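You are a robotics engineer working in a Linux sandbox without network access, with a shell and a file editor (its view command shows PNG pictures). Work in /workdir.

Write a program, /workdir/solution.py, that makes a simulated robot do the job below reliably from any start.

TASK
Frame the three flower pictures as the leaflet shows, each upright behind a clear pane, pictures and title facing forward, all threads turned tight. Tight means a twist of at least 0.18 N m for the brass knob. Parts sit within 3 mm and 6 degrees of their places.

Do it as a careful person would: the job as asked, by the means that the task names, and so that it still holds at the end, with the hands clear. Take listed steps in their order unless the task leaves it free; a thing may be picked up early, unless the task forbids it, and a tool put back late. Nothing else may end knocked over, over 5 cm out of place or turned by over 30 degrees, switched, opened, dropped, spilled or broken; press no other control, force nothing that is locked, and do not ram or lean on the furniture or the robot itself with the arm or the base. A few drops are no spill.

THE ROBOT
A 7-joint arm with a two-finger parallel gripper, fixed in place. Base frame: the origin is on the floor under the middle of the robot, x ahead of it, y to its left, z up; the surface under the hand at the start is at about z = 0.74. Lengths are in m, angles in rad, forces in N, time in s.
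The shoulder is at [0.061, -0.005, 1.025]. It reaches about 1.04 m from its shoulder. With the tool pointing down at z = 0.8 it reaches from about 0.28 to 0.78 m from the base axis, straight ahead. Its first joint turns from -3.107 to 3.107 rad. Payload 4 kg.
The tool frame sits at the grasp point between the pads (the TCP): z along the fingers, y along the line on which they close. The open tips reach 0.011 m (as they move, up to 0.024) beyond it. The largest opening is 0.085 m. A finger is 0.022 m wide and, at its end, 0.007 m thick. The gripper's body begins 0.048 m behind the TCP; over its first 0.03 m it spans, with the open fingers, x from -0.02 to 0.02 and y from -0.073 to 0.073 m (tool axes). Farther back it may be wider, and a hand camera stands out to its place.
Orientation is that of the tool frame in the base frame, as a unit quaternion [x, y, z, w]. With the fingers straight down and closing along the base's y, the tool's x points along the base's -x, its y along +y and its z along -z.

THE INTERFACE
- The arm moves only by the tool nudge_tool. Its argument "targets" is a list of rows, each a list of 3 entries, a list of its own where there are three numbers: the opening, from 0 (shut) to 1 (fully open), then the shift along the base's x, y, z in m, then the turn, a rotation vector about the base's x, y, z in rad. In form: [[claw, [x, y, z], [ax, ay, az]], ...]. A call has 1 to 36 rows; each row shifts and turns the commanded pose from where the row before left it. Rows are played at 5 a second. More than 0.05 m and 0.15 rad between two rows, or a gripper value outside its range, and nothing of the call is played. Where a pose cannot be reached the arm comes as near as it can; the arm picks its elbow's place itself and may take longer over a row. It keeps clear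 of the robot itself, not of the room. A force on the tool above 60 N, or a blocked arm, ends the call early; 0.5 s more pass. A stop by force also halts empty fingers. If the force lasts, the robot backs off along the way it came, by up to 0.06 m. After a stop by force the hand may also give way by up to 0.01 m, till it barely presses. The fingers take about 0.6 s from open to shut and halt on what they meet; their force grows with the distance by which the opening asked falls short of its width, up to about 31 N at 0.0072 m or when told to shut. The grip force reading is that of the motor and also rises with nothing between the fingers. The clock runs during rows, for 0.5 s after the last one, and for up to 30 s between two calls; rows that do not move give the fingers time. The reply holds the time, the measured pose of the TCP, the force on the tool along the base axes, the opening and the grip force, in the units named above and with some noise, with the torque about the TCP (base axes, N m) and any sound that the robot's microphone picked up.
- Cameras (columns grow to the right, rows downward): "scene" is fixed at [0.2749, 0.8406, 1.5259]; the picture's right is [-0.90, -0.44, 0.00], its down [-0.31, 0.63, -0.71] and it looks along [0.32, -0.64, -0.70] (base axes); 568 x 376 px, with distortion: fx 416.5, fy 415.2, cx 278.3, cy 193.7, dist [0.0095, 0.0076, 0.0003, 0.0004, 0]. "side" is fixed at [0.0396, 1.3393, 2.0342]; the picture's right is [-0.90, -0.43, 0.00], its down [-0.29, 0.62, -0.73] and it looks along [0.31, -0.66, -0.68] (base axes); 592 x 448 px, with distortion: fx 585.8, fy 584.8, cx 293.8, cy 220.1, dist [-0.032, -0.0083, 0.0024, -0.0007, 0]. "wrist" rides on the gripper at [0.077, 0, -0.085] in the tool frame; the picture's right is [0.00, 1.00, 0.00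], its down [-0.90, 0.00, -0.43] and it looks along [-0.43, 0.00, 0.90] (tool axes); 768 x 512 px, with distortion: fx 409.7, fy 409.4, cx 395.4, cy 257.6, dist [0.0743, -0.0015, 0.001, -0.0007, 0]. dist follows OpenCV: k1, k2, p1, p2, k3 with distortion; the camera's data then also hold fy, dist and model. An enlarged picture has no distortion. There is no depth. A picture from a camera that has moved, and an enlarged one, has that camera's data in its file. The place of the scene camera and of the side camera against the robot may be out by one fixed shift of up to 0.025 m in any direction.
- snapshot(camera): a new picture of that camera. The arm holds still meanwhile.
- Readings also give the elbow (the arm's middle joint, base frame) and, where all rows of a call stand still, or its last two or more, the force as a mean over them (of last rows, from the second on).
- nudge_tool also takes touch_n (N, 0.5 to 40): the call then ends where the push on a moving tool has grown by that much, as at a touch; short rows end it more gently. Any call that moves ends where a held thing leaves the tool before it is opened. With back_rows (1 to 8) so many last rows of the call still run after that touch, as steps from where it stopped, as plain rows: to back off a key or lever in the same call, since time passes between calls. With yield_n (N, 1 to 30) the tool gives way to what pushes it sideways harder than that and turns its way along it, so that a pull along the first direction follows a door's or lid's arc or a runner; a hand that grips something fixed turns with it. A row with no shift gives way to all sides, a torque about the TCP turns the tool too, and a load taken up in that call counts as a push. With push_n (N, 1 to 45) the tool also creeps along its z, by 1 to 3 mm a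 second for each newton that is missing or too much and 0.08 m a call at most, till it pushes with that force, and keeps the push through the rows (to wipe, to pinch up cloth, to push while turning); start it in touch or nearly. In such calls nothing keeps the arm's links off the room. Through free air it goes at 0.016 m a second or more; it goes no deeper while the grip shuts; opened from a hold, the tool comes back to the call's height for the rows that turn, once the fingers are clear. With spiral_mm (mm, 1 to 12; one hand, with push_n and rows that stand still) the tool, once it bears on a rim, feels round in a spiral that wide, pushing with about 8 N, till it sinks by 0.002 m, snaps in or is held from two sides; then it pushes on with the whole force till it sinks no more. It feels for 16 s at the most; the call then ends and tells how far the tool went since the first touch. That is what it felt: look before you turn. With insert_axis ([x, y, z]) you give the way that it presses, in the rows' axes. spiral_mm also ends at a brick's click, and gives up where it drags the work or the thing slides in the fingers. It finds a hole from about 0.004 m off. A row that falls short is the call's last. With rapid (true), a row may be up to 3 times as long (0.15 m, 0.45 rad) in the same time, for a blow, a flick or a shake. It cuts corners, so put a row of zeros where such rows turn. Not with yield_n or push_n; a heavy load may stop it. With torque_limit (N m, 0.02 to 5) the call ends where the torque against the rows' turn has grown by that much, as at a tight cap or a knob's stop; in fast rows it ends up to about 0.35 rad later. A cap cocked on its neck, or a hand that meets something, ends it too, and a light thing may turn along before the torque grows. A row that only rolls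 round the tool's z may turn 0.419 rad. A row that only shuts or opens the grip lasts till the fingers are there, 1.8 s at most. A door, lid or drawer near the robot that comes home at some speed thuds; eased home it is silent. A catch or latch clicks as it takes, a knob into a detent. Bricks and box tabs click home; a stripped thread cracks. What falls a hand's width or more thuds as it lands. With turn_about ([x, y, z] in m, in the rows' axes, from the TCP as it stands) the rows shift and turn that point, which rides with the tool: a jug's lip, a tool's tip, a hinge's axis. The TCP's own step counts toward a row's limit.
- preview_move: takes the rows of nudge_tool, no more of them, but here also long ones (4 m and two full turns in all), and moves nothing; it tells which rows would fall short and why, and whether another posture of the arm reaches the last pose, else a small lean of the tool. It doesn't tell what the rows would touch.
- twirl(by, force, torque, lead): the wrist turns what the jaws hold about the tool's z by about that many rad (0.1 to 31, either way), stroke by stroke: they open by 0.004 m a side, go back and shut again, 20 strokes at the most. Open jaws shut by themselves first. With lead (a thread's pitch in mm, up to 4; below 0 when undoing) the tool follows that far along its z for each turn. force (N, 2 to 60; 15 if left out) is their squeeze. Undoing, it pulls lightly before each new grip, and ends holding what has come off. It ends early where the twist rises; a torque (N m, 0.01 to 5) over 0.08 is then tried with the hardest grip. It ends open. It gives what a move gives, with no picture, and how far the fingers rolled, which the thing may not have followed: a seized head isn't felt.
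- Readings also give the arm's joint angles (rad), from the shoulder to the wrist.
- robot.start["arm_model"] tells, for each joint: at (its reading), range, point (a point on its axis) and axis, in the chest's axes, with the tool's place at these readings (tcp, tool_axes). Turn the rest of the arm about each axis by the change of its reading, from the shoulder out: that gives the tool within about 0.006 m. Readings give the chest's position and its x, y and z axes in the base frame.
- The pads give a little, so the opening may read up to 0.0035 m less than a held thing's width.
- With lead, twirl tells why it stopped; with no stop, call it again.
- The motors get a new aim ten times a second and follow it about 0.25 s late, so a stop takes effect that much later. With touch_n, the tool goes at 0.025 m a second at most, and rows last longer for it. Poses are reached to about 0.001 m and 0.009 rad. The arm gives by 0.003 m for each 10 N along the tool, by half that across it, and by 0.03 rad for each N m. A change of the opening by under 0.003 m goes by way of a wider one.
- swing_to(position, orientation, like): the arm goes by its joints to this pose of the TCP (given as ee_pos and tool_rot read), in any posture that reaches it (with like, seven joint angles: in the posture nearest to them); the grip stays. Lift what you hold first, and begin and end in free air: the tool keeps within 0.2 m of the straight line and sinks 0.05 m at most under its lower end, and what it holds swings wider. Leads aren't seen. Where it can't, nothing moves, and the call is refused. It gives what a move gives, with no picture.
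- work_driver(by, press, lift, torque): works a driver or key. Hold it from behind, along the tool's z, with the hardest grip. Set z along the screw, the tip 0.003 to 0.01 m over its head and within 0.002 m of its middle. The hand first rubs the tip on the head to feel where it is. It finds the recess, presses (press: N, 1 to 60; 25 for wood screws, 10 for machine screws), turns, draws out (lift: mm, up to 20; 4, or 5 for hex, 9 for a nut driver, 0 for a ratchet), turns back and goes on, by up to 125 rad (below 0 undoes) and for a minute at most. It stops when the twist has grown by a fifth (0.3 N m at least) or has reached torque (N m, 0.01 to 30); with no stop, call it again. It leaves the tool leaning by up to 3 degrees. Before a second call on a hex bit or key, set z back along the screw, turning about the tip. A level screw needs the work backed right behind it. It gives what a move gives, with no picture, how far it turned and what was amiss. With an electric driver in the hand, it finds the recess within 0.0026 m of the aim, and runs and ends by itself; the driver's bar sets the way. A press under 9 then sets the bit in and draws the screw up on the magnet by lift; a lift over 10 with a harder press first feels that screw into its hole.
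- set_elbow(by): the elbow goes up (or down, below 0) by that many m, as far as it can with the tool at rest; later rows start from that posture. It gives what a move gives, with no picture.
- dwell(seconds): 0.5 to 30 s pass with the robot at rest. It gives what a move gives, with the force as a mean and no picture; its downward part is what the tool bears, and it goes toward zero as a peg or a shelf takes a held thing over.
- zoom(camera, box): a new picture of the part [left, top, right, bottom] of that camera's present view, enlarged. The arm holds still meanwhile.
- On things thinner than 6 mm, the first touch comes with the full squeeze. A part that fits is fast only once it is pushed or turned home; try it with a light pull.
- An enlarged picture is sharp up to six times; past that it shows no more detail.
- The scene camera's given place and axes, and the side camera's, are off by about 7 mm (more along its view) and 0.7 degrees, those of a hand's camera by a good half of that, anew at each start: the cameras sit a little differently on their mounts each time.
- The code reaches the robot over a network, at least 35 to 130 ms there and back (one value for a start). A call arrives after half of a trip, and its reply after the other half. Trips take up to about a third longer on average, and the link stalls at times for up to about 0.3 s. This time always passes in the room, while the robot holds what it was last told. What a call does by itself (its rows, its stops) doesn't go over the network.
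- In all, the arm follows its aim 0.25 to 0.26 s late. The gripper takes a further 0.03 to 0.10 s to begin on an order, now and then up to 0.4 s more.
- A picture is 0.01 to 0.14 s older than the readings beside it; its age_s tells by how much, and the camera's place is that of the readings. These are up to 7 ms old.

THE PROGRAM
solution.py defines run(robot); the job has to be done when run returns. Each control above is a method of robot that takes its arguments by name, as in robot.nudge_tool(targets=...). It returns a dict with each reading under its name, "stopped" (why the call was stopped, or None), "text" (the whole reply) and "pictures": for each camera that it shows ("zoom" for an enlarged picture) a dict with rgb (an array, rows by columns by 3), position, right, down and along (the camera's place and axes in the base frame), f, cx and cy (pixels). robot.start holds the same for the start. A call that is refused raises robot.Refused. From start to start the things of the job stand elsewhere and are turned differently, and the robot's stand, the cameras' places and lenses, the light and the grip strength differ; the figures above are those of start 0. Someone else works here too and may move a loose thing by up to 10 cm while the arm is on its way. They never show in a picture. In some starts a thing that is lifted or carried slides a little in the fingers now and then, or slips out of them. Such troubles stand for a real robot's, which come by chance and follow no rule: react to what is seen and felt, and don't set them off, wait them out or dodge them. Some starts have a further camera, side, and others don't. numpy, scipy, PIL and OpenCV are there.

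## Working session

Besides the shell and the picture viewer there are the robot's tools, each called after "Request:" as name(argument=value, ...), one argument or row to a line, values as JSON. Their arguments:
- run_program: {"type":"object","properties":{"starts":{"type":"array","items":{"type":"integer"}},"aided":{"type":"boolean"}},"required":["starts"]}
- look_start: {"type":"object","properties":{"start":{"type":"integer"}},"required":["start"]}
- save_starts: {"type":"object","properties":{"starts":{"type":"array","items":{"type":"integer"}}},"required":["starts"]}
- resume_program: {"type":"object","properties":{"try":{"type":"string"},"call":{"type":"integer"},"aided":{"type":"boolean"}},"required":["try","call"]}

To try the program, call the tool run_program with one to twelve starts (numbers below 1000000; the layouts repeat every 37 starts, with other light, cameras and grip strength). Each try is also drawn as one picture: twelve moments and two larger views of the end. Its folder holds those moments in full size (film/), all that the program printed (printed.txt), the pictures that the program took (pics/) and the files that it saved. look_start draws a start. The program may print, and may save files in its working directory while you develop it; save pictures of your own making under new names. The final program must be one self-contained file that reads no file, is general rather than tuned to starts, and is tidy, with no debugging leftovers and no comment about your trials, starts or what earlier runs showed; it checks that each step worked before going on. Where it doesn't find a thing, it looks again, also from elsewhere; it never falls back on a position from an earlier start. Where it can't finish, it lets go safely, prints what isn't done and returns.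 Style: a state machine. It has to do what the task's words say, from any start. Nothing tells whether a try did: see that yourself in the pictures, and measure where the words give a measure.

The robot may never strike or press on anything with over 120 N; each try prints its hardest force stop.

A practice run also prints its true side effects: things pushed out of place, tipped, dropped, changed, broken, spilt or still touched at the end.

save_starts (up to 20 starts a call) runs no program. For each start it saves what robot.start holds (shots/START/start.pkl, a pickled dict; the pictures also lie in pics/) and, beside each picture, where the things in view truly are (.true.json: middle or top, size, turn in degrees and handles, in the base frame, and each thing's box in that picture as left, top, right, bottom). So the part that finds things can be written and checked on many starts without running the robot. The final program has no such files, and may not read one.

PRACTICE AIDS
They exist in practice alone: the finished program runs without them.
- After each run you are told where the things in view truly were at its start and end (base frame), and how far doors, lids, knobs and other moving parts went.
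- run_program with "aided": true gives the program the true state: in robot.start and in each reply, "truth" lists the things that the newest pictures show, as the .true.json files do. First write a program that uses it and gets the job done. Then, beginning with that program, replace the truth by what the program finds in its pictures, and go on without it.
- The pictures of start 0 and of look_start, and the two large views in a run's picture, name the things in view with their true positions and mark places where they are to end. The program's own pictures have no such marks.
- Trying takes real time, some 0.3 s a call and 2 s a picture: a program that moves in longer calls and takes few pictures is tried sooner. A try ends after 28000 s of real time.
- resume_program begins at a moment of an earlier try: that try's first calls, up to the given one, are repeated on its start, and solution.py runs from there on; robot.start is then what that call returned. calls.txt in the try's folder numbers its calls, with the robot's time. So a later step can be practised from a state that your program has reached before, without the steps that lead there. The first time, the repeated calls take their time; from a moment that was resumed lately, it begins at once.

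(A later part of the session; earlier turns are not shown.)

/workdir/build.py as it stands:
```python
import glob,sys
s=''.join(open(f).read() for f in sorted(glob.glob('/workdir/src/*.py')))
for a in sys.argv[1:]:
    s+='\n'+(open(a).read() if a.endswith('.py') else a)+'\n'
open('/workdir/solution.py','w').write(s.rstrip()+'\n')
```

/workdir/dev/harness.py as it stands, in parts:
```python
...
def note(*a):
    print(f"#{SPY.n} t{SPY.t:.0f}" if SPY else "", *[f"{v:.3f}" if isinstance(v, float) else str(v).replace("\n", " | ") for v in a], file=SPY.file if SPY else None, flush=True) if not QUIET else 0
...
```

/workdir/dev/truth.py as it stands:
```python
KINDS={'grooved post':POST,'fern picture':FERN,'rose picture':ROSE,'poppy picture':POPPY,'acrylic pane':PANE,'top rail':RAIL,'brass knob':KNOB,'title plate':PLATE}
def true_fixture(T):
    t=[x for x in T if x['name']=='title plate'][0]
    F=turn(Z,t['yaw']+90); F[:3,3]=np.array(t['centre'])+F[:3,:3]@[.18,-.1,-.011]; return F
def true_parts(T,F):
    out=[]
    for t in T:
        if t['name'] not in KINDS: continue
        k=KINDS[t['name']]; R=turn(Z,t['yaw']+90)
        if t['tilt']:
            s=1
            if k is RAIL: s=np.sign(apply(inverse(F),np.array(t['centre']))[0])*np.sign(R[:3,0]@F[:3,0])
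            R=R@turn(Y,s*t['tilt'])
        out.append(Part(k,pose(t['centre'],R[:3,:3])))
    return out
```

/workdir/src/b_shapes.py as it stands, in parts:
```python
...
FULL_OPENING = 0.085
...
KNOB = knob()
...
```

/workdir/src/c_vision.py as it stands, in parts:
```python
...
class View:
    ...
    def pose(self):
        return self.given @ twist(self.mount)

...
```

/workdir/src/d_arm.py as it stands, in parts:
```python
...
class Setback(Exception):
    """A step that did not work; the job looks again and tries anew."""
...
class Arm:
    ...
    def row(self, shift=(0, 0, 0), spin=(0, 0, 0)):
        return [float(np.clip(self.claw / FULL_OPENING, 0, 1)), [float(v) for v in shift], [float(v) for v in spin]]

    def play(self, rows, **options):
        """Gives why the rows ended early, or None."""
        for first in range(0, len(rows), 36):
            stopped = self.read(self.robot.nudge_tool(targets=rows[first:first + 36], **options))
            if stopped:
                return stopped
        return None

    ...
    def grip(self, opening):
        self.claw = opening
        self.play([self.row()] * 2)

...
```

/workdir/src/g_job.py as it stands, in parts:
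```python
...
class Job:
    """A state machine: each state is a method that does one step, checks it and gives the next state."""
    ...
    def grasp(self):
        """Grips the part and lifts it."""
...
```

```bash
cd /workdir && cat > dev/kdrops.py <<'EOF'
# dev only: lets knobs go early on their way, to practise the recovery
_carry, _go = Job.carry, Arm.go
INJECT, COUNT = [None], [0]
def carry(self):
    t = self.transfer
    if t.part.kind is KNOB and COUNT[0] < globals().get('KDROPS', 2) and np.isfinite(t.grasp.tilt):
        COUNT[0] += 1; INJECT[0] = np.random.default_rng(int(abs(self.arm.pose[0, 3]) * 1e7)).uniform(0.1, 0.45)
    try: return _carry(self)
    finally: INJECT[0] = None
def go(self, poses, step=0.045):
    if INJECT[0] is None: return _go(self, poses, step)
    rows = self.rows(poses, step); k = int(INJECT[0] * len(rows)); INJECT[0] = None
    wide = min(1.0, (self.opening + 0.007) / FULL_OPENING)
    rows = rows[:k] + [[wide, *r[1:]] for r in (rows[k:] + [self.row()] * 3)[:3]]
    self.play(rows); self.grip(0.0); note('INJECTED DROP', k, self.pose[:3, 3], self.opening)
    raise Setback('the held thing left the tool')
Job.carry, Arm.go = carry, go
EOF
python build.py dev/truth.py dev/harness.py "ONLY=[0,3,10,11]" LIMIT=520 dev/run2.py dev/kdrops.py; cat sum.sh seg.sh ev.sh
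```

```text
#!/bin/bash
for d in runs/$1_start*; do echo == $d nf $(grep -c "not found" $d/notes.txt) tryagain $(grep -c "== try_again" $d/notes.txt) foot $(grep -c "check foot" $d/notes.txt) firm $(grep firm $d/notes.txt | sed -E 's/.*firm \[[^]]*\] //' | cut -c1-5); grep -E "ERR|SETBACK|plan DRAG|aloft|fallen|SOUND|tilt inf|INJECTED" $d/notes.txt | sed -E 's/np\.(float64|True_|False_)//g; s/array//g; s/; the commanded pose.*//; s/ picture//; s/ +/ /g'| cut -c1-${2:-120}; done
#!/bin/bash
awk -v a=$2 -v b=$3 '{n=substr($1,2)+0; if(n>=a&&n<=b) print}' runs/$1/notes.txt | sed -E 's/ +/ /g; s/real .*//; s/ t[0-9]+ / /; s/np\.float64//g; s/array//g; s/\[ /[/g' | grep -v "== choose\|== carry\|== recover\|fronts \[\]\|== search\|at grasp False\|back \[" | cut -c1-${4:-135}
#!/bin/bash
# events of a run, compact
grep -E "INJECTED|SETBACK|SKIP| plan |fallen |TIME|low swing|aloft|dragged|touch|REFUSED" runs/$1/notes.txt | sed -E 's/np\.(float64|True_|False_)//g; s/array//g; s/; the commanded pose.*//; s/ picture//; s/ +/ /g' | awk -v a=${2:-0} -v b=${3:-99999} '{n=substr($1,2)+0; if(n>=a&&n<=b) print}' | grep -v "plan post" | cut -c1-${4:-150}
```

Request:
run_program(
  starts=[36,343,41,59,66],
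)

```text
start 36: the program ran to its end; ended at 531 s after 288 calls; force stops 0; side effects: none; picture: runs/036_start36/film.png
truly, at the start (base frame, m): grooved post middle [0.462, 0.07, 0.766], turned -90.0 degrees; grooved post middle [0.462, 0.015, 0.766], turned -90.0 degrees; grooved post middle [0.462, -0.04, 0.766], turned -90.0 degrees; grooved post middle [0.462, -0.095, 0.766], turned -90.0 degrees; fern picture middle [0.545, 0.615, 0.808], turned -90.0 degrees; acrylic pane middle [0.575, -0.015, 0.808], turned -90.0 degrees; rose picture middle [0.435, 0.545, 0.808], turned -90.0 degrees; acrylic pane middle [0.63, -0.015, 0.808], turned -90.0 degrees; poppy picture middle [0.655, 0.535, 0.808], turned -90.0 degrees; acrylic pane middle [0.685, -0.015, 0.808], turned -90.0 degrees; top rail middle [0.51, 0.275, 0.759], turned -90.0 degrees; title plate middle [0.435, 0.375, 0.763], turned -90.0 degrees; brass knob middle [0.694, 0.365, 0.767], turned -176.0 degrees; brass knob middle [0.491, 0.475, 0.767], turned -100.0 degrees; framing board middle [0.555, 0.275, 0.753], turned -90.0 degrees; frame foot middle [0.607, 0.275, 0.831], turned -90.0 degrees
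truly, at the end (base frame, m): grooved post middle [0.614, 0.132, 0.829], turned -90.0 degrees; grooved post middle [0.462, 0.015, 0.766], turned -90.0 degrees; grooved post middle [0.462, -0.04, 0.766], turned -90.0 degrees; grooved post middle [0.615, 0.419, 0.829], turned -90.0 degrees; fern picture middle [0.545, 0.615, 0.808], turned -90.0 degrees; acrylic pane middle [0.575, -0.015, 0.808], turned -90.0 degrees; rose picture middle [0.435, 0.545, 0.808], turned -90.0 degrees; acrylic pane middle [0.63, -0.015, 0.808], turned -90.0 degrees; poppy picture middle [0.655, 0.535, 0.808], turned -90.0 degrees; acrylic pane middle [0.685, -0.015, 0.808], turned -90.0 degrees; top rail middle [0.615, 0.276, 0.893], turned 90.0 degrees; title plate middle [0.435, 0.375, 0.763], turned -90.0 degrees; brass knob middle [0.615, 0.42, 0.915], turned -163.0 degrees; brass knob middle [0.537, 0.452, 0.767], turned -127.0 degrees; frame foot middle [0.607, 0.276, 0.831], turned -90.0 degrees; framing board middle [0.555, 0.275, 0.753], turned -90.0 degrees
Setback: the held thing left the tool.
Setback: the held thing left the tool.

start 343: the program ran to its end; ended at 532 s after 287 calls; force stops 0; side effects: none; picture: runs/036_start343/film.png
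truly, at the start (base frame, m): grooved post middle [0.412, 0.02, 0.766], turned -90.0 degrees; grooved post middle [0.412, -0.035, 0.766], turned -90.0 degrees; grooved post middle [0.412, -0.09, 0.766], turned -90.0 degrees; grooved post middle [0.412, -0.145, 0.766], turned -90.0 degrees; fern picture middle [0.495, 0.565, 0.808], turned -90.0 degrees; acrylic pane middle [0.525, -0.065, 0.808], turned -90.0 degrees; rose picture middle [0.385, 0.495, 0.808], turned -90.0 degrees; acrylic pane middle [0.58, -0.065, 0.808], turned -90.0 degrees; poppy picture middle [0.605, 0.485, 0.808], turned -90.0 degrees; acrylic pane middle [0.635, -0.065, 0.808], turned -90.0 degrees; top rail middle [0.449, 0.325, 0.759], turned 85.0 degrees; title plate middle [0.385, 0.325, 0.763], turned -90.0 degrees; brass knob middle [0.32, 0.239, 0.755], turned 39.0 degrees; brass knob middle [0.653, 0.185, 0.767], turned -6.0 degrees
truly, at the end (base frame, m): grooved post middle [0.413, 0.025, 0.763], turned 18.0 degrees; grooved post middle [0.412, -0.035, 0.766], turned -90.0 degrees; grooved post middle [0.565, 0.081, 0.829], turned 90.0 degrees; grooved post middle [0.564, 0.369, 0.829], turned -90.0 degrees; fern picture middle [0.495, 0.565, 0.808], turned -90.0 degrees; acrylic pane middle [0.525, -0.065, 0.808], turned -90.0 degrees; rose picture middle [0.385, 0.495, 0.808], turned -90.0 degrees; acrylic pane middle [0.58, -0.065, 0.808], turned -90.0 degrees; poppy picture middle [0.605, 0.485, 0.808], turned -90.0 degrees; acrylic pane middle [0.635, -0.065, 0.808], turned -90.0 degrees; top rail middle [0.565, 0.224, 0.9], turned 90.0 degrees; title plate middle [0.385, 0.325, 0.763], turned -90.0 degrees; brass knob middle [0.486, 0.446, 0.767], turned 56.0 degrees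; brass knob middle [0.725, 0.169, 0.752], turned -72.0 degrees; frame foot middle [0.557, 0.225, 0.831], turned -90.0 degrees; framing board middle [0.505, 0.225, 0.753], turned -90.0 degrees
Setback: the held thing left the tool.
Setback: the fingers missed the knob.
Setback: the held thing left the tool.
Setback: the arm was stopped in row 20: the held thing left the tool; the commanded pose is now the measured one.
Setback: the knob does not go in.

start 41: the program ran to its end; ended at 528 s after 265 calls; force stops 0; side effects: tf knob0 is still touched; picture: runs/036_start41/film.png
truly, at the start (base frame, m): grooved post middle [0.462, 0.12, 0.766], turned -90.0 degrees; grooved post middle [0.462, 0.065, 0.766], turned -90.0 degrees; grooved post middle [0.462, 0.01, 0.766], turned -90.0 degrees; grooved post middle [0.462, -0.045, 0.766], turned -90.0 degrees; fern picture middle [0.545, 0.665, 0.808], turned -90.0 degrees; acrylic pane middle [0.575, 0.035, 0.808], turned -90.0 degrees; rose picture middle [0.435, 0.595, 0.808], turned -90.0 degrees; acrylic pane middle [0.63, 0.035, 0.808], turned -90.0 degrees; poppy picture middle [0.655, 0.585, 0.808], turned -90.0 degrees; acrylic pane middle [0.685, 0.035, 0.808], turned -90.0 degrees; top rail middle [0.493, 0.468, 0.759], turned -94.0 degrees; title plate middle [0.435, 0.425, 0.763], turned -90.0 degrees; brass knob middle [0.508, 0.198, 0.767], turned -135.0 degrees; brass knob middle [0.707, 0.303, 0.767], turned -150.0 degrees; framing board middle [0.555, 0.325, 0.753], turned -90.0 degrees; frame foot middle [0.607, 0.325, 0.831], turned -90.0 degrees
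truly, at the end (base frame, m): grooved post middle [0.614, 0.47, 0.829], turned -90.0 degrees; grooved post middle [0.462, 0.065, 0.766], turned -90.0 degrees; grooved post middle [0.462, 0.01, 0.766], turned -90.0 degrees; grooved post middle [0.616, 0.182, 0.829], turned 90.0 degrees; fern picture middle [0.545, 0.665, 0.808], turned -90.0 degrees; acrylic pane middle [0.575, 0.035, 0.808], turned -90.0 degrees; rose picture middle [0.435, 0.595, 0.808], turned -90.0 degrees; acrylic pane middle [0.63, 0.035, 0.808], turned -90.0 degrees; poppy picture middle [0.655, 0.585, 0.808], turned -90.0 degrees; acrylic pane middle [0.685, 0.035, 0.808], turned -90.0 degrees; top rail middle [0.615, 0.326, 0.893], turned -90.0 degrees; title plate middle [0.435, 0.425, 0.763], turned -90.0 degrees; brass knob middle [0.615, 0.47, 0.915], turned -13.0 degrees; brass knob middle [0.466, 0.236, 0.765], turned -178.0 degrees; frame foot middle [0.607, 0.326, 0.831], turned -90.0 degrees; framing board middle [0.555, 0.325, 0.753], turned -90.0 degrees
Setback: the held thing left the tool.
Setback: the top rail is not where it was.
Setback: the held thing left the tool.

start 59: the program ran to its end; ended at 533 s after 234 calls; force stops 0; side effects: none; picture: runs/036_start59/film.png
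truly, at the start (base frame, m): grooved post middle [0.462, 0.02, 0.766], turned -90.0 degrees; grooved post middle [0.462, -0.035, 0.766], turned -90.0 degrees; grooved post middle [0.462, -0.09, 0.766], turned -90.0 degrees; grooved post middle [0.462, -0.145, 0.766], turned -90.0 degrees; fern picture middle [0.545, 0.565, 0.808], turned -90.0 degrees; acrylic pane middle [0.575, -0.065, 0.808], turned -90.0 degrees; rose picture middle [0.435, 0.495, 0.808], turned -90.0 degrees; acrylic pane middle [0.63, -0.065, 0.808], turned -90.0 degrees; poppy picture middle [0.655, 0.485, 0.808], turned -90.0 degrees; acrylic pane middle [0.685, -0.065, 0.808], turned -90.0 degrees; top rail middle [0.51, 0.225, 0.759], turned -90.0 degrees; title plate middle [0.435, 0.325, 0.763], turned -90.0 degrees; brass knob middle [0.709, 0.259, 0.767], turned -44.0 degrees; brass knob middle [0.683, 0.063, 0.767], turned 67.0 degrees; framing board middle [0.555, 0.225, 0.753], turned -90.0 degrees; frame foot middle [0.607, 0.225, 0.831], turned -90.0 degrees
truly, at the end (base frame, m): grooved post middle [0.462, 0.02, 0.766], turned -90.0 degrees; grooved post middle [0.462, -0.035, 0.766], turned -90.0 degrees; grooved post middle [0.462, -0.09, 0.766], turned -90.0 degrees; grooved post middle [0.462, -0.145, 0.766], turned -90.0 degrees; fern picture middle [0.545, 0.565, 0.808], turned -90.0 degrees; acrylic pane middle [0.575, -0.065, 0.808], turned -90.0 degrees; rose picture middle [0.435, 0.495, 0.808], turned -90.0 degrees; acrylic pane middle [0.63, -0.065, 0.808], turned -90.0 degrees; poppy picture middle [0.655, 0.485, 0.808], turned -90.0 degrees; acrylic pane middle [0.685, -0.065, 0.808], turned -90.0 degrees; top rail middle [0.51, 0.225, 0.759], turned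 -90.0 degrees; title plate middle [0.435, 0.325, 0.763], turned -90.0 degrees; brass knob middle [0.55, 0.477, 0.767], turned -52.0 degrees; brass knob middle [0.664, 0.208, 0.767], turned -89.0 degrees; frame foot middle [0.607, 0.225, 0.831], turned -90.0 degrees; framing board middle [0.555, 0.225, 0.753], turned -90.0 degrees
Setback: the held thing left the tool.
Setback: the held thing left the tool.

start 66: the program ran to its end; ended at 514 s after 219 calls; force stops 0; side effects: none; picture: runs/036_start66/film.png
truly, at the start (base frame, m): grooved post middle [0.412, 0.02, 0.766], turned -90.0 degrees; grooved post middle [0.412, -0.035, 0.766], turned -90.0 degrees; grooved post middle [0.412, -0.09, 0.766], turned -90.0 degrees; grooved post middle [0.412, -0.145, 0.766], turned -90.0 degrees; fern picture middle [0.495, 0.565, 0.808], turned -90.0 degrees; acrylic pane middle [0.525, -0.065, 0.808], turned -90.0 degrees; rose picture middle [0.385, 0.495, 0.808], turned -90.0 degrees; acrylic pane middle [0.58, -0.065, 0.808], turned -90.0 degrees; poppy picture middle [0.605, 0.485, 0.808], turned -90.0 degrees; acrylic pane middle [0.635, -0.065, 0.808], turned -90.0 degrees; top rail middle [0.46, 0.225, 0.759], turned -90.0 degrees; title plate middle [0.385, 0.325, 0.763], turned -90.0 degrees; brass knob middle [0.654, 0.321, 0.767], turned 71.0 degrees; brass knob middle [0.479, 0.456, 0.767], turned 68.0 degrees; frame foot middle [0.557, 0.225, 0.831], turned -90.0 degrees; framing board middle [0.505, 0.225, 0.753], turned -90.0 degrees
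truly, at the end (base frame, m): grooved post middle [0.412, 0.02, 0.766], turned -90.0 degrees; grooved post middle [0.412, -0.035, 0.766], turned -90.0 degrees; grooved post middle [0.412, -0.09, 0.766], turned -90.0 degrees; grooved post middle [0.412, -0.145, 0.766], turned -90.0 degrees; fern picture middle [0.495, 0.565, 0.808], turned -90.0 degrees; acrylic pane middle [0.525, -0.065, 0.808], turned -90.0 degrees; rose picture middle [0.385, 0.495, 0.808], turned -90.0 degrees; acrylic pane middle [0.58, -0.065, 0.808], turned -90.0 degrees; poppy picture middle [0.605, 0.485, 0.808], turned -90.0 degrees; acrylic pane middle [0.635, -0.065, 0.808], turned -90.0 degrees; top rail middle [0.46, 0.225, 0.759], turned -90.0 degrees; title plate middle [0.385, 0.325, 0.763], turned -90.0 degrees; brass knob middle [0.569, 0.283, 0.785], turned 52.0 degrees; brass knob middle [0.479, 0.456, 0.767], turned 68.0 degrees; frame foot middle [0.557, 0.225, 0.831], turned -90.0 degrees; framing board middle [0.505, 0.225, 0.753], turned -90.0 degrees
Setback: the held thing left the tool.
Setback: the knob is not where it was.
Setback: the held thing left the tool.
Stopped: not found: knob. Not done: post, post, top rail, knob.
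```

```bash
cd /workdir && for s in 36 343 41 59 66; do echo == $s; ./ev.sh 036_start$s 0 9999 140 | grep -v "low swing"; done
```

```text
== 36
#34 t71 plan knob [0.079 0.09 0.015] to [-0.066 0.252 0.015] tilt 20 cost 1.800 fall 0.000 0.016
#47 t97 INJECTED DROP 4 [0.633 0.434 0.958] 0.000
#47 t97 SETBACK in carry the held thing left the tool
#54 t109 plan knob [0.047 0.129 0.015] to [-0.159 0.021 0.015] tilt inf cost 4.520 fall 0.000 0.014
#140 t264 plan top rail [-0.105 -0. 0.007] to [-0.129 -0.067 0.007] tilt 15 cost 2.369 fall 0.000 0.016
#160 t299 plan top rail [-0.129 -0.067 0.007] to [ 0. -0. 0.141] tilt 55 cost 0.400 fall 0.000 0.016
#181 t334 plan knob [-0.124 0.2 0.015] to [0. 0.144 0.163] tilt 10 cost 0.300 fall 0.000 0.016
#194 t356 INJECTED DROP 5 [0.568 0.442 0.949] 0.000
#194 t356 SETBACK in carry the held thing left the tool
#201 t365 plan knob [-0.159 0.021 0.015] to [0. 0.144 0.163] tilt 10 cost 0.353 fall 0.000 0.016
#288 t531 TIME LIMIT
== 343
#42 t95 plan knob [ 0.088 -0.04 0.015] to [-0.042 0.249 0.015] tilt 5 cost 1.500 fall 0.000 0.016
#55 t119 INJECTED DROP 6 [0.624 0.284 0.955] 0.000
#55 t119 SETBACK in carry the held thing left the tool
#64 t143 plan knob [0.07 0.023 0.015] to [-0.042 0.249 0.015] tilt 5 cost 1.500 fall 0.000 0.016
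#73 t159 SETBACK in grasp the fingers missed the knob
#82 t177 plan knob [ 0.085 -0.017 0.015] to [-0.042 0.249 0.015] tilt 15 cost 1.500 fall 0.000 0.016
#95 t200 INJECTED DROP 10 [0.595 0.334 1.012] 0.000
#95 t200 SETBACK in carry the held thing left the tool
#138 t279 REFUSED swing_to it found no way there; nothing moved
#139 t284 SETBACK in carry the arm was stopped in row 20: the held thing left the tool
#166 t342 REFUSED swing_to it found no way there; nothing moved
#198 t408 plan top rail [-0.116 0.1 0.007] to [0. 0. 0.141] tilt 55 cost 1.120 fall 0.000 0.016
#217 t438 plan knob [-0.245 0.015 0.003] to [0. 0.144 0.163] tilt 0 cost 0.000 fall 0.000 0.016
#267 t499 SETBACK in align the knob does not go in
#285 t532 TIME LIMIT
== 41
#32 t66 plan knob [ 0.092 -0.022 0.015] to [-0.042 0.249 0.015] tilt 20 cost 2.489 fall 0.000 0.016
#45 t91 INJECTED DROP 9 [0.547 0.331 1.003] 0.000
#45 t91 SETBACK in carry the held thing left the tool
#52 t100 plan knob [-0.104 -0.016 0.015] to [-0.167 -0.087 0.012] tilt inf cost 5.034 fall 0.000 0.024
#154 t289 plan top rail [-0.122 0.143 0.007] to [0. 0. 0.141] tilt 55 cost 1.120 fall 0.000 0.016
#157 t294 SETBACK in approach the top rail is not where it was
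#164 t310 plan top rail [-0.125 0.144 0.007] to [0. 0. 0.141] tilt 55 cost 1.120 fall 0.000 0.016
#183 t342 plan knob [-0.107 -0.127 0.015] to [0. 0.144 0.163] tilt 15 cost 0.900 fall 0.000 0.016
#196 t363 INJECTED DROP 2 [0.455 0.186 0.836] 0.000
#196 t363 SETBACK in carry the held thing left the tool
#206 t389 plan knob [-0.142 -0.138 0.015] to [0. 0.144 0.163] tilt 15 cost 1.014 fall 0.000 0.016
#265 t528 TIME LIMIT
== 59
#50 t128 plan knob [ 0.068 -0.162 0.015] to [-0.051 0.23 0.015] tilt 5 cost 1.743 fall 0.000 0.016
#63 t151 INJECTED DROP 9 [0.67 0.191 1.02 ] 0.000
#63 t151 SETBACK in carry the held thing left the tool
#70 t165 plan DRAG knob [0.048 0. 0.015] [-0. -0.03 0. ] [ 0. 0. -1.]
#76 t181 dragged False [1.1 -11.8 0.4 | -4 -6 -4] [0.2, -0.6, 0.2] stopped in row 6: the force on the tool changed by as much as was asked
#89 t210 plan knob [0.094 0.034 0.015] to [-0.042 0.249 0.015] tilt 5 cost 1.743 fall 0.000 0.016
#104 t241 INJECTED DROP 3 [0.64 0.387 0.912] 0.000
#104 t241 SETBACK in carry the held thing left the tool
#112 t257 plan DRAG knob [ 0.049 -0.007 0.015] [ 0. 0.03 -0. ] [ 0. 0. -1.]
#118 t272 dragged False [0.2 10.7 0.2 | -2 0 -0] [-0.2, -1.0, 0.4] stopped in row 6: the force on the tool changed by as much as was asked
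#134 t312 plan knob [0.069 0.093 0.015] to [-0.066 0.252 0.015] tilt 20 cost 1.743 fall 0.000 0.016
#153 t341 plan DRAG knob [ 0.049 -0.003 0.015] [ 0. 0.03 -0. ] [ 0. 0. -1.]
#159 t356 dragged False [0.1 8.6 0.2 | 2 -0 6] [0.7, 1.0, 0.1] stopped in row 5: the force on the tool changed by as much as was asked
#174 t394 plan DRAG knob [0.049 0.001 0.015] [ 0. 0.045 -0. ] [ 0. 0. -1.]
#180 t410 dragged False [-0.7 22.0 0.2 | 0 4 -8] [0.3, 0.7, -0.1] stopped in row 9: the force on the tool changed by as much as was asked
#193 t437 plan DRAG knob [0.049 0.018 0.015] [-0. -0.06 0. ] [ 0. 0. -1.]
#199 t454 dragged False [-0.3 -27.0 0.2 | 4 -8 8] [0.1, -0.4, 0.0] stopped in row 11: the force on the tool changed by as much as was asked
#213 t486 plan DRAG knob [ 0.049 -0.005 0.015] [-0. -0.03 0. ] [ 0. 0. -1.]
#219 t502 dragged False [-0.2 -16.5 -0.4 | -0 -6 6] [0.1, -0.5, 0.4] stopped in row 8: the force on the tool changed by as much as was asked
#234 t532 TIME LIMIT
== 66
#39 t80 plan knob [0.089 0.096 0.015] to [-0.167 -0.087 0.015] tilt 5 cost 1.500 fall 0.000 0.016
#52 t102 INJECTED DROP 12 [0.529 0.245 0.909] 0.000
#52 t102 SETBACK in carry the held thing left the tool
#95 t210 plan knob [0.168 0.076 0. ] to [-0.157 0.01 0.012] tilt inf cost 2.393 fall 0.000 0.014
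#98 t229 SETBACK in approach the knob is not where it was
#123 t295 plan knob [0.181 0.078 0. ] to [-0.172 -0.146 0.015] tilt -50 cost 2.235 fall 0.000 0.016
#136 t321 INJECTED DROP 8 [0.527 0.256 0.936] 0.000
#136 t321 SETBACK in carry the held thing left the tool
```

```bash
cd /workdir && ./seg.sh 036_start343 198 290 150 | head -70; sed -n '/def take_stock/,/def fit(/p;/def find_lying/,/def loose_near/p' src/e_room.py
```

```text
#198 put 0.867 [-0.2 -0.5 0.4 | 0 1 -3] foot 0.763 [0.2 -0.3 -0.0 | -0 0 -1] 0.000
#198 plan top rail [-0.116 0.1 0.007] to [0. 0. 0.141] tilt 55 cost 1.120 fall 0.000 0.016
#201 seen 1.000 [0.4 0.2 -0.0 | 0 -0 -3]
#207 gripped 0.032 37.300 [0.7 0.2 -0.2 | 5 -2 -8] [0.0, -0.6, 0.2]
#211 held 1 0.968 end [0.5 -0.2 -1.3 | -13 -0 -4] 0.032
#213 over [-0.1 0.4 28.7] [5. 2. -7.] [0.7, 0.4, -0.8] [-0.07, -0.01, 0.01]
#213 == work_in 
#214 lower -0.003 True [0. -0.7 4.4] [4. -0. -7.] [0.5, -0.6, 1.1] [-0.07, -0.02, 0.05]
#217 put 0.776 [0.1 -0.2 0.9 | 4 0 -8] foot 0.878 [0.0 -0.2 0.0 | 0 -0 0] 0.000
#217 plan knob [-0.245 0.015 0.003] to [0. 0.144 0.163] tilt 0 cost 0.000 fall 0.000 0.016
#220 seen 0.832 [-0.0 -0.0 -0.0 | 0 0 0]
#226 gripped 0.025 37.200 [-0.2 0.7 0.3 | 3 0 1] [0.5, 0.2, -0.6]
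#230 held 1 0.877 end [0.0 -0.0 0.6 | -2 -3 0] 0.025
#232 over [-0. 0.1 15.3] [4. -1. 3.] [0.7, 1.1, -0.1] [0.0, 0.0, -0.01]
#233 lower 0.000 True [0.1 -0.1 14.4] [4. -1. 3.] [-0.3, 0.1, 0.2] [0.04, -0.01, -0.02]
#233 == try_again 
#235 held 1 0.881 end [-0.0 -0.0 0.5 | -1 -2 0] 0.025
#237 held 2 0.897 end [-0.1 0.0 0.4 | 0 1 -0] 0.025
#237 held? 0.897 [-0.1 0.0 0.4 | 0 1 -0]
#239 over [-0.7 0.8 15.9] [4. -1. 3.] [0.3, -0.8, -0.8] [0.0, -0.01, -0.01]
#240 over [0.6 -0.2 14.3] [4. -3. 3.] [-1.2, 0.9, 1.4] [0.03, 0.02, -0.02]
#241 lower 0.000 True [0.4 -0.2 14.3] [4. -1. 3.] [0.3, -0.1, 1.0] [0.01, 0.0, 0.0]
#241 == try_again 
#243 held 1 0.863 end [0.0 -0.0 0.5 | -1 -2 -0] 0.025
#245 held 2 0.878 end [-0.0 -0.0 0.5 | -1 -1 -0] 0.025
#245 held? 0.894 [0.2 -0.2 1.0 | -2 -4 -0]
#247 over [-0. 0.1 15.4] [4. -3. 3.] [0.2, -0.6, -1.3] [-0.01, 0.02, 0.04]
#248 lower 0.000 True [-0.7 0.1 14.1] [4. -1. 3.] [0.0, 1.0, 0.9] [0.0, -0.02, 0.03]
#248 == try_again 
#250 held 1 0.902 end [-0.0 -0.0 0.6 | -1 -2 0] 0.025
#252 held 2 0.888 end [-0.1 0.0 0.4 | 0 1 -0] 0.025
#252 held? 0.893 [0.2 -0.2 1.2 | -2 -4 -0]
#254 over [0.1 0.6 14.5] [4. -1. 3.] [-0.4, -0.5, -1.4] [0.03, -0.02, 0.01]
#255 lower 0.000 True [0.4 0.4 14.4] [2. -2. 3.] [-0.7, -0.5, 0.4] [0.01, 0.03, 0.04]
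#255 == try_again 
#257 held 1 0.918 end [0.0 -0.0 0.4 | -2 -3 0] 0.025
#259 held 2 0.866 end [-0.0 -0.0 0.5 | -1 -2 -0] 0.025
#259 held? 0.927 [0.2 -0.1 1.1 | -2 -4 -0]
#261 over [-0.9 -0.1 14.8] [4. -1. 3.] [0.1, -0.2, -1.2] [0.0, 0.03, -0.01]
#262 over [-0.7 -0.2 14.8] [2. -2. 3.] [0.0, -0.1, -1.2] [0.03, 0.01, -0.01]
#263 lower 0.000 True [0.3 0.5 14.4] [4. -1. 3.] [-0.4, -0.9, 0.2] [0.03, -0.03, -0.01]
#263 == try_again 
#265 held 1 0.844 end [-0.0 -0.0 0.5 | -1 -2 0] 0.025
#267 held 2 0.863 end [-0.0 -0.0 0.5 | -2 -3 -0] 0.025
#267 held? 0.863 [-0.0 -0.0 0.5 | -2 -3 -0]
#267 SETBACK in align the knob does not go in
#268 == park 
#272 held 1 0.925 end [-0.0 0.0 -1.0 | 0 1 -0] 0.025
#274 over [0.7 -0.3 4.7] [-5. -5. -5.] [0.2, 0.3, -0.8] [0.0, -0.04, 0.01]
#275 lower -0.003 True [0.5 1. 1.5] [-5. -5. -5.] [-0.8, -1.0, 1.1] [-0.04, 0.0, -0.01]
#278 put 0.913 [-0.2 -0.7 -0.8 | 0 -0 0] foot 0.809 [0.6 -0.7 0.0 | -0 -0 -0] 0.001
#278 == check_foot 
#285 check foot 0.578 [4.1 -0.5 -0.0 | -0 0 -26]
#285 TIME LIMIT
    def take_stock(self, views, thorough, focus):
        """Adds the missing parts that the views show. A thorough search makes do with fainter signs."""
        self.doubtful, least_share = [], 0.5 if thorough else WELL_SEEN
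        self.find_placed(views, least_share)
        self.find_standing(views)
        for kind in (RAIL, POST, KNOB):
            if kind in self.missing():
                self.find_lying(kind, views, least_share)
        for kind in (*FRONTS, PANE, PLATE, RAIL, POST):
            if kind in self.missing() and len(views) >= (14 if focus is None else 4 if kind.stands else 6):
                self.find_fallen(kind, views, thorough, focus)

    def fit(self, kind, start, views, spread, reaches, without=None, frame=None):
    def find_lying(self, kind, views, least_share):
        spots = [(score, lie, spot) for lie in kind.lies for score, spot in self.likely_spots(kind, lie, views)]
        fits, faint = [], []
        for score, lie, spot in sorted(spots, key=lambda found: -found[0])[:20]:
            spins = range(0, 360, 45) if kind is KNOB and abs(lie[2, 2]) < 0.7 else [0]
            for start in (self.board @ rest for degrees in spins for rest in rests(kind, lie, spot @ turn(Z, degrees))):
                if any(share > CLEARLY_SEEN and not kind.solid.at(where).clear_of(kind.solid.at(start), 0)
                       for where, share in fits) or self.looks_like(kind, start, views) < 0.1:
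                    continue
                fits.append(self.fit_lying(kind, start, views, [0.008, 0.006, 0.004, 0.003, 0.002, 0.001]))
                note("  cand", kind.name, round(float(score), 2), apply(inverse(self.board), start[:3, 3]), start[2, :3], round(fits[-1][1], 2), off(start, fits[-1][0], self.level(start)), self.looks_like(kind, start, views), self.looks_like(kind, fits[-1][0], views)) if LOUD else 0
        for where, share in sorted(fits, key=lambda fit: -fit[1]):
            if share > 0.4 and self.admits(kind, where) and self.looks_like(kind, where, views) > 0.3:
                where, share = max((self.fit_lying(kind, start, views, [0.003, 0.002, 0.001, 0.001])
                                    for start in look_alikes(kind, where)), key=lambda fit: fit[1])
                share = (share + best_share(kind, where, views, self.blockers())) / 2
                note("found" if share > least_share else "weak", kind.name, round(share, 2), apply(inverse(self.board), where[:3, 3]))
                if share > WELL_SEEN:
                    self.parts.append(Part(kind, where))
                else:
                    faint.append((where, share))
        for where, share in sorted(faint, key=lambda fit: -fit[1]):
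            if self.admits(kind, where):
                (self.parts if share > least_share else self.doubtful).append(Part(kind, where))

    def admits(self, kind, where):
        """Whether such a part is missing and nothing else is known to be at this pose."""
        return kind in self.missing() and kind.solid.at(where).gap(self.obstacles()[2:]) > -0.012

    def fit_lying(self, kind, start, views, reaches):
        """Fits a part that rests about so. One that lies flat stays flat."""
        aslant = 0.3 < np.abs(start[:3, :3].T @ self.board[:3, 2]).max() < 0.9999 and kind is not KNOB
        spread = [0.006, 0.006] + ([0.003, 0.1, 0.1] if aslant else [0, 0, 0]) + [0.004 / extent(kind, start).max()]
        return fit_outline(kind, start, views, spread, reaches, self.blockers(), self.level(start))

    def find_fallen(self, kind, views, thorough, focus):
        """Looks for a part that has come to rest anyhow. A front that does not show is taken to face away."""
        near = self.board[:3, 3] if focus is None else focus
        patch = plane(self.level(pose(near)), 0, (0, 0), (0.1, 0.1), 0.05).reshape(-1, 3)
        views = sorted(views[-8:], key=lambda view: -view.sees(patch, view.hand).sum())[:6]
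        opaque = sum((p.solid.grown(0.001) for p in self.parts if p.kind is not PANE and not thorough), NO_BOXES)
        starts = self.likely_poses(kind, [EdgeMap(view, opaque) for view in views], near, 0.55 if focus is None else 0.3)
        things, blockers, fits, fronted = self.things(), self.blockers(), [], len(kind.alike) == 1
        slots = [self.target(place) for place in self.unfilled() if kind.stands and place.kind.stands is kind.stands]
        for start in starts + slots + self.free_stands(kind):
            if all(distance(start, fit[3]) > 0.005 for fit in fits):
                where, share = fit_outline(kind, start, views, [0.004] * 3 + [0.06] * 3,
                                           [0.005, 0.003, 0.002, 0.001, 0.001], blockers)
                solid, apart = kind.solid.at(where), all(distance(where, p.pose) > 0.008 for p in self.parts)
                if apart and solid.gap(things) > -0.0045 and solid.gap(self.obstacles()) < 0.002:
                    match, turned = self.front(kind, where, views) if fronted and share > 0.4 else (0.0, where)
                    share = (share + best_share(kind, where, views, blockers)) / 2
                    borne_out = match > READ or self.has_colour(kind, where, views)
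                    fits.append((borne_out, share + 0.18 * (borne_out and kind in FRONTS or match > READ), match > READ, turned))
        note("fallen", kind.name, [(int(b), round(float(s), 2), int(m), apply(inverse(self.board), w[:3, 3]), w[2, :3].round(2)) for b, s, m, w in sorted(fits, key=lambda fit: -fit[1])[:2]])
        if fits:
            borne_out, share, read, where = max(fits, key=lambda fit: fit[1] + 0.1 * fit[0])
            if not read:
                eye = np.mean([view.eye for view in views], axis=0)
                where = max(where @ np.array(HALF_TURNS), key=lambda a: fronted * a[:3, 0] @ (eye - a[:3, 3]) + a[2, 2])
            part = Part(kind, where, unread=fronted and not read)
            (self.parts if borne_out and share > (0.63 if thorough else WELL_SEEN) else self.doubtful).append(part)

    def has_colour(self, kind, where, views):
        """Whether the views show a wooden part's stuff at this pose, or a picture's back: plain, and paler than the board."""
        if kind not in FRONTS:
            return kind.stuff != "walnut" or self.looks_like(kind, where, views) > 0.3
        points, blockers = plane(where @ turn(Y, 90), 0, (0, 0), (0.048, 0.032), 0.008), self.blockers()
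        for view in views:
            seen = view.sees(points.reshape(-1, 3), view.hand + blockers)
            if seen.mean() > 0.5 and abs(where[:3, 0] @ unit(view.eye - where[:3, 3])) > 0.25:
                hues = (tints_at(view, points)[0] - self.tint).reshape(-1, 3)[seen, 1:]
                hue = np.median(hues, axis=0)
                if np.mean(np.abs(hues - hue).max(1) < 0.07) > 0.95 and -0.3 < hue[0] < -0.05:
                    return True
        return False

    def likely_poses(self, kind, maps, near, reach):
        """Rough poses of a part with one of the straight edges in the views on a broad face, the best first."""
        things, ground = self.things(), GROUND.grown(-0.003).at(self.board)
        edges = edges_in_space(maps, self.board[2, 3] + np.arange(TABLE_LEVEL, 0.18, 0.003), (0.018, kind.size.max() + 0.004),
                               lambda points: np.linalg.norm((points - near)[:, :2], axis=1) < reach)
        known, found = (things + STANDS.at(self.board)).grown(0.002), []
        edges = [edge[1:] for edge in edges if known.hold(np.linspace(*edge[1:], 5)).mean() < 0.7][:80 if kind.stands else 40]
        eye = np.mean([edge_map.view.eye for edge_map in maps], axis=0)
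        facings = {POST: [pose(), turn(Z, 90)], RAIL: [turn(Y, 90)]}.get(kind, [pose()])
        for (start, stop), facing in itertools.product(edges, facings):
            size = 2 * extent(kind, facing)
            faces = faces_along(size, start, stop)
            faces = faces[~ground.hold(face_corners(size, faces).reshape(-1, 3)).reshape(-1, 4).any(1)]
            support = face_support(maps, size, faces)
            for best in np.argsort(-support)[:40]:
                behind = np.sign(faces[best, :3, 0] @ (faces[best, :3, 3] - eye)) * (size[0] / 2 - 0.0015)
                where = faces[best] @ pose(behind * X) @ facing
                if kind.solid.at(where).gap(things) > -0.0045:
                    found.append((support[best], where))
                    break
        return [where for _, where in sorted(found, key=lambda item: -item[0])[:25]]

    def loose_near(self, part):
```

```bash
cd /workdir && for f in runs/02[5-9]*/notes.txt runs/03*/notes.txt; do awk -v f=$(basename $(dirname $f)) '/plan top rail.*0\.141\]/{on=1;s=f" "} on&&/ held [12] /{h=$0; sub(/.*end /,"",h); sub(/\|.*/,"",h)} on&&/ lower | spiral /{t=$0; sub(/^[^[]*\[/,"",t); sub(/\].*/,"",t); n=split(t,a," "); s=s" "($3=="spiral"?"s":"")a[n]} on&&/ put /{t=$0; sub(/.* put /,"",t); sub(/ foot.*/,"",t); print s, "held",h, "put", t; on=0}' $f; done | cut -c1-130; sed -n '/def fit(/,/def free_stands/p' src/e_room.py; sed -n '/def likely_spots/,/def find_lying/p;/def hiding_places/,/def free_spots/p' src/e_room.py
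```

```text
026_start26  14.2 s7.2 7.1 s-0.3 0.1 held [0.2 -0.1 -0.1  put 0.844 [-0.6 0.4 -0.3 | 8 -0 -6]
026_start27  7.6 s-0. 0. held [0.2 -0.1 0.1  put 0.872 [0.5 0.3 -0.4 | 7 -0 -4]
026_start28  0. held [0.1 0.0 -0.3  put 0.782 [0.6 0.2 -0.7 | 5 1 4]
026_start29  23.1 s0.7 0.2 held [-0.2 0.3 -0.6  put 0.851 [0.1 0.1 -0.3 | 3 -0 1]
026_start30  0.1 held [0.0 0.3 -2.3  put 0.803 [0.1 0.1 -0.1 | 1 -0 -2]
026_start31  14.3 s0.1 0.1 held [-0.2 0.2 -0.9  put 0.906 [0.9 0.1 -0.6 | 3 0 -2]
026_start32  0. held [-0.2 -0.0 -0.7  put 0.793 [0.1 0.2 -0.9 | 4 -0 3]
026_start33  7.7 s-0.2 -0.2 held [0.2 0.2 -1.1  put 0.847 [0.4 0.2 -0.3 | 4 0 0]
028_start57  14.1 s0. 0. held [0.1 0.2 -0.5  put 0.906 [0.7 0.3 -0.7 | 6 1 0]
028_start60  -0.1 held [-0.1 0.2 -1.0  put 0.820 [-0.7 0.2 -0.3 | 4 -1 -2]
028_start67  -0.1 held [0.0 0.1 -0.6  put 0.890 [0.0 0.2 -0.4 | 3 -0 -4]
028_start69  -0. held [0.2 0.0 -0.3  put 0.830 [-0.0 0.2 -0.3 | 4 -0 -8]
031_start52  14.4 s0.3 0.5 held [-0.2 0.1 -0.1  put 0.846 [0.5 0.2 -0.4 | 5 0 -2]
031_start53  16.9 s-0.3 -0.3 held [-0.3 -0.1 -0.4  put 0.833 [-0.3 0.5 -1.4 | 1 -0 -8]
031_start65  -0.2 held [-0.0 -0.1 0.3  put 0.937 [-0.1 0.1 -0.4 | 2 -0 -3]
031_start69  13.9 s0.2 -0.1 held [0.2 0.2 -0.3  put 0.869 [0.1 0.2 0.2 | 5 0 -3]
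032_start74  7.7 s0.2 0.1 held [0.1 0.1 -0.2  put 0.949 [0.5 0.0 -0.6 | 3 0 -1]
032_start76  0.1 held [-0.2 -0.0 -0.3  put 0.868 [-0.7 0.3 -0.5 | 7 -0 -3]
032_start79  0.2 held [-0.2 0.2 -1.1  put 0.783 [0.1 0.2 -0.7 | 4 0 2]
032_start81  14. s7.5 7.7 s-0.1 -0.1 held [-0.0 0.1 -1.6  put 0.702 [0.7 -0.1 1.3 | -4 0 9]
032_start85  -0.1 held [0.0 0.1 -0.2  put 0.820 [0.2 0.3 -0.7 | 6 0 -3]
032_start87  14. s-0. -0. held [-0.2 0.0 -0.6  put 0.791 [0.2 0.2 -0.8 | 3 -0 -2]
032_start91  6.9 s-0.2 0. held [0.1 0.3 -1.9  put 0.971 [0.3 0.3 -0.9 | 5 -0 2]
033_start60  14.3 s0.2 0.2 held [-0.0 0.5 -1.9  put 0.823 [0.5 0.2 -1.3 | 4 -0 -5]
033_start87  0.2 held [0.1 0.0 -0.8  put 0.874 [0.2 0.3 -0.6 | 7 -0 -5]
036_start343  4.4 held [0.5 -0.2 -1.3  put 0.776 [0.1 -0.2 0.9 | 4 0 -8]
036_start36  -0. held [-0.1 0.2 -0.8  put 0.831 [0.1 0.3 -0.8 | 6 0 -3]
036_start41  -0.2 held [0.0 0.0 -0.1  put 0.823 [0.3 0.3 -1.4 | 4 0 -1]
    def fit(self, kind, start, views, spread, reaches, without=None, frame=None):
        """A part's pose and the share seen. The upright plate's edges are like a slot's, so its colour counts most."""
        blockers = self.blockers(without)
        where, share = fit_outline(kind, start, views, spread, reaches, blockers, frame)
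        if kind is PLATE and abs(where[2, 2]) > 0.9:
            share = (share + 2 * max(brass_share(view, where, blockers, self.tint) for view in views)) / 3
        return where, share

    def refit(self, part, view):
        """The pose of a loose part that is seen from near, and the share seen."""
        def fit(start):
            flat = part.kind.stands and not part.in_stand
            return self.fit(part.kind, start, [view], ON_ITS_FACE if flat else IN_STAND if part.in_stand else ON_TABLE,
                            [0.004, 0.003, 0.002, 0.001, 0.001], part, None if flat else self.level(start))

        seen, share = fit(part.pose)
        if share < CLEARLY_SEEN:
            other, better = max(map(fit, look_alikes(part.kind, part.pose)), key=lambda found: found[1])
            note("other?", share, better, off(seen, other, self.level(seen)))
            if better > share + (0.05 if better > CLEARLY_SEEN else 0.18):
                return other, better
        return seen, share

    def fit_upright(self, kind, start, views, without=None):
        """Fits a part that stands about so, and may sit too high; the plate's edges tell too little of its height."""
        spread = [0.001, 0.001, 0.0002 if kind is PLATE else 0.004, 0.01, 0.01, 0.03]
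        return self.fit(kind, start, views, spread, [0.003, 0.002, 0.001, 0.001], without)

    def find_placed(self, views, least_share):
        """A part that was lost on the way to its place may sit in it, or be stuck part of the way in."""
        for place in self.tried:
            if place.kind in self.missing() and place in self.unfilled():
                kind, target = place.kind, self.target(place)
                fits = [self.fit_upright(kind, shifted(target, rise * Z), views)
                        for rise in np.arange(0, place.entry + 0.003, 0.005)]
                where, share = max(fits, key=lambda fit: fit[1] + 0.15 * place.seats(target, fit[0]))
                note("placed?", kind.name, round(share, 2), off(target, where))
                shows = self.front(kind, where, views)[0] > READ if kind in FRONTS else not kind.stands or share > WELL_SEEN
                if len(views) > 1 and shows and share > least_share and np.linalg.norm((where - target)[:2, 3]) < 0.004:
                    self.parts.append(Part(kind, target, place) if place.seats(target, where) else Part(kind, where))

    def free_stands(self, kind, without=None):
    def likely_spots(self, kind, lie, views):
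        """Where in the board's frame, and turned how, the views show a patch of the part's stuff and size."""
        cell, half, masks = 0.003, extent(kind, lie), self.masks()
        points, total, count = plane(pose(), half[2], cell=cell, **REGION), 0, 0
        for view in views:
            tints, seen = tints_at(view, apply(self.board, points), masks)
            total, count = total + likeness(kind.stuff, tints - self.tint) * seen, count + seen
        image = (total / np.maximum(count, 1)).astype(np.float32)
        offsets = plane(pose(), 0, (0, 0), [np.hypot(*half[:2]) + 0.016] * 2, cell)
        turns = [turn(Z, degrees) for degrees in np.linspace(0, 180, round(8 + 500 * half[:2].max()), endpoint=False)]
        scores = []
        for yaw in turns:
            beyond = (np.abs(apply(inverse(yaw), offsets)[..., :2]) - half[:2]).max(-1)
            inner, ring = beyond < 0, (beyond > 0.004) & (beyond < 0.014)
            scores.append(cv2.filter2D(image, -1, np.float32(inner / inner.sum() - 0.5 * ring / ring.sum()),
                                       borderType=cv2.BORDER_CONSTANT))
        score, yaws = np.max(scores, axis=0), np.argmax(scores, axis=0)
        peaks = np.argwhere((score == cv2.dilate(score, np.ones((11, 11)))) & (score > 0.4))
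        return [(score[i, j], shifted(turns[yaws[i, j]], points[i, j] * (1, 1, 0))) for i, j in peaks]

    def looks_like(self, kind, where, views):
        """From -1 to 1: how much the views show the part's stuff along its middle."""
        axis = np.eye(3)[kind.size.argmax()] * kind.size.max()
        middle = circle(0.008 * Z, 0.007, 15)[:, :3] if kind is KNOB else np.linspace(-0.4 * axis, 0.4 * axis, 15)
        points, masks, values = apply(where, middle), self.masks(), []
        for view in views:
            tints = view.sample(view.log, view.project(points)[None])[0] @ TINTS
            values += list(likeness(kind.stuff, tints - self.tint)[view.sees(points, masks + view.hand)])
        return sum(values) / (len(values) + 3)

    def find_lying(self, kind, views, least_share):
    def hiding_places(self, focus):
        """Patches worth looking at for the missing parts: their middles, normals and weights."""
        missing, patches = self.missing(), []
        if missing.keys() - {PANE, PLATE, *FRONTS} or focus is not None:
            for point in plane(self.board, 0.015, cell=0.03, **REGION).reshape(-1, 3):
                outside = np.abs(apply(inverse(self.board), point)[:2] - BOARD_MIDDLE) - (0.2, 0.41)
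                near = 0 if focus is None else 8 * np.exp(-np.sum((point - focus)[:2] ** 2) / 0.12 ** 2)
                patches.append((point, Z, (1 if outside.max() < 0 else 0.2) + near))
        patches += [(corner, Z, 40) for part in self.doubtful if part.kind in missing
                    for corner in part.kind.solid.at(shifted(part.pose, 0.002 * Z)).corners().reshape(-1, 3)[:8]]
        patches += [(corner, Z, 30) for place in self.unfilled() if place.kind in missing and place in self.tried
                    for corner in place.kind.solid.at(shifted(self.target(place), 0.002 * Z)).corners()[0, 1::2]]
        stands = [where for kind in missing if kind.stands for where in self.free_stands(kind)]
        for where, side, y, z in itertools.product(stands, (-1, 1), (-0.03, 0.03), (-0.03, 0.04)):
            patches.append((apply(where, np.array([side * 0.003, y, z])), side * where[:3, 0], 12 if side < 0 else 1))
        return [np.array(column) for column in zip(*patches)]

    # Places for putting a part down.

    def free_spots(self, part, turns, extra=0.0):
```

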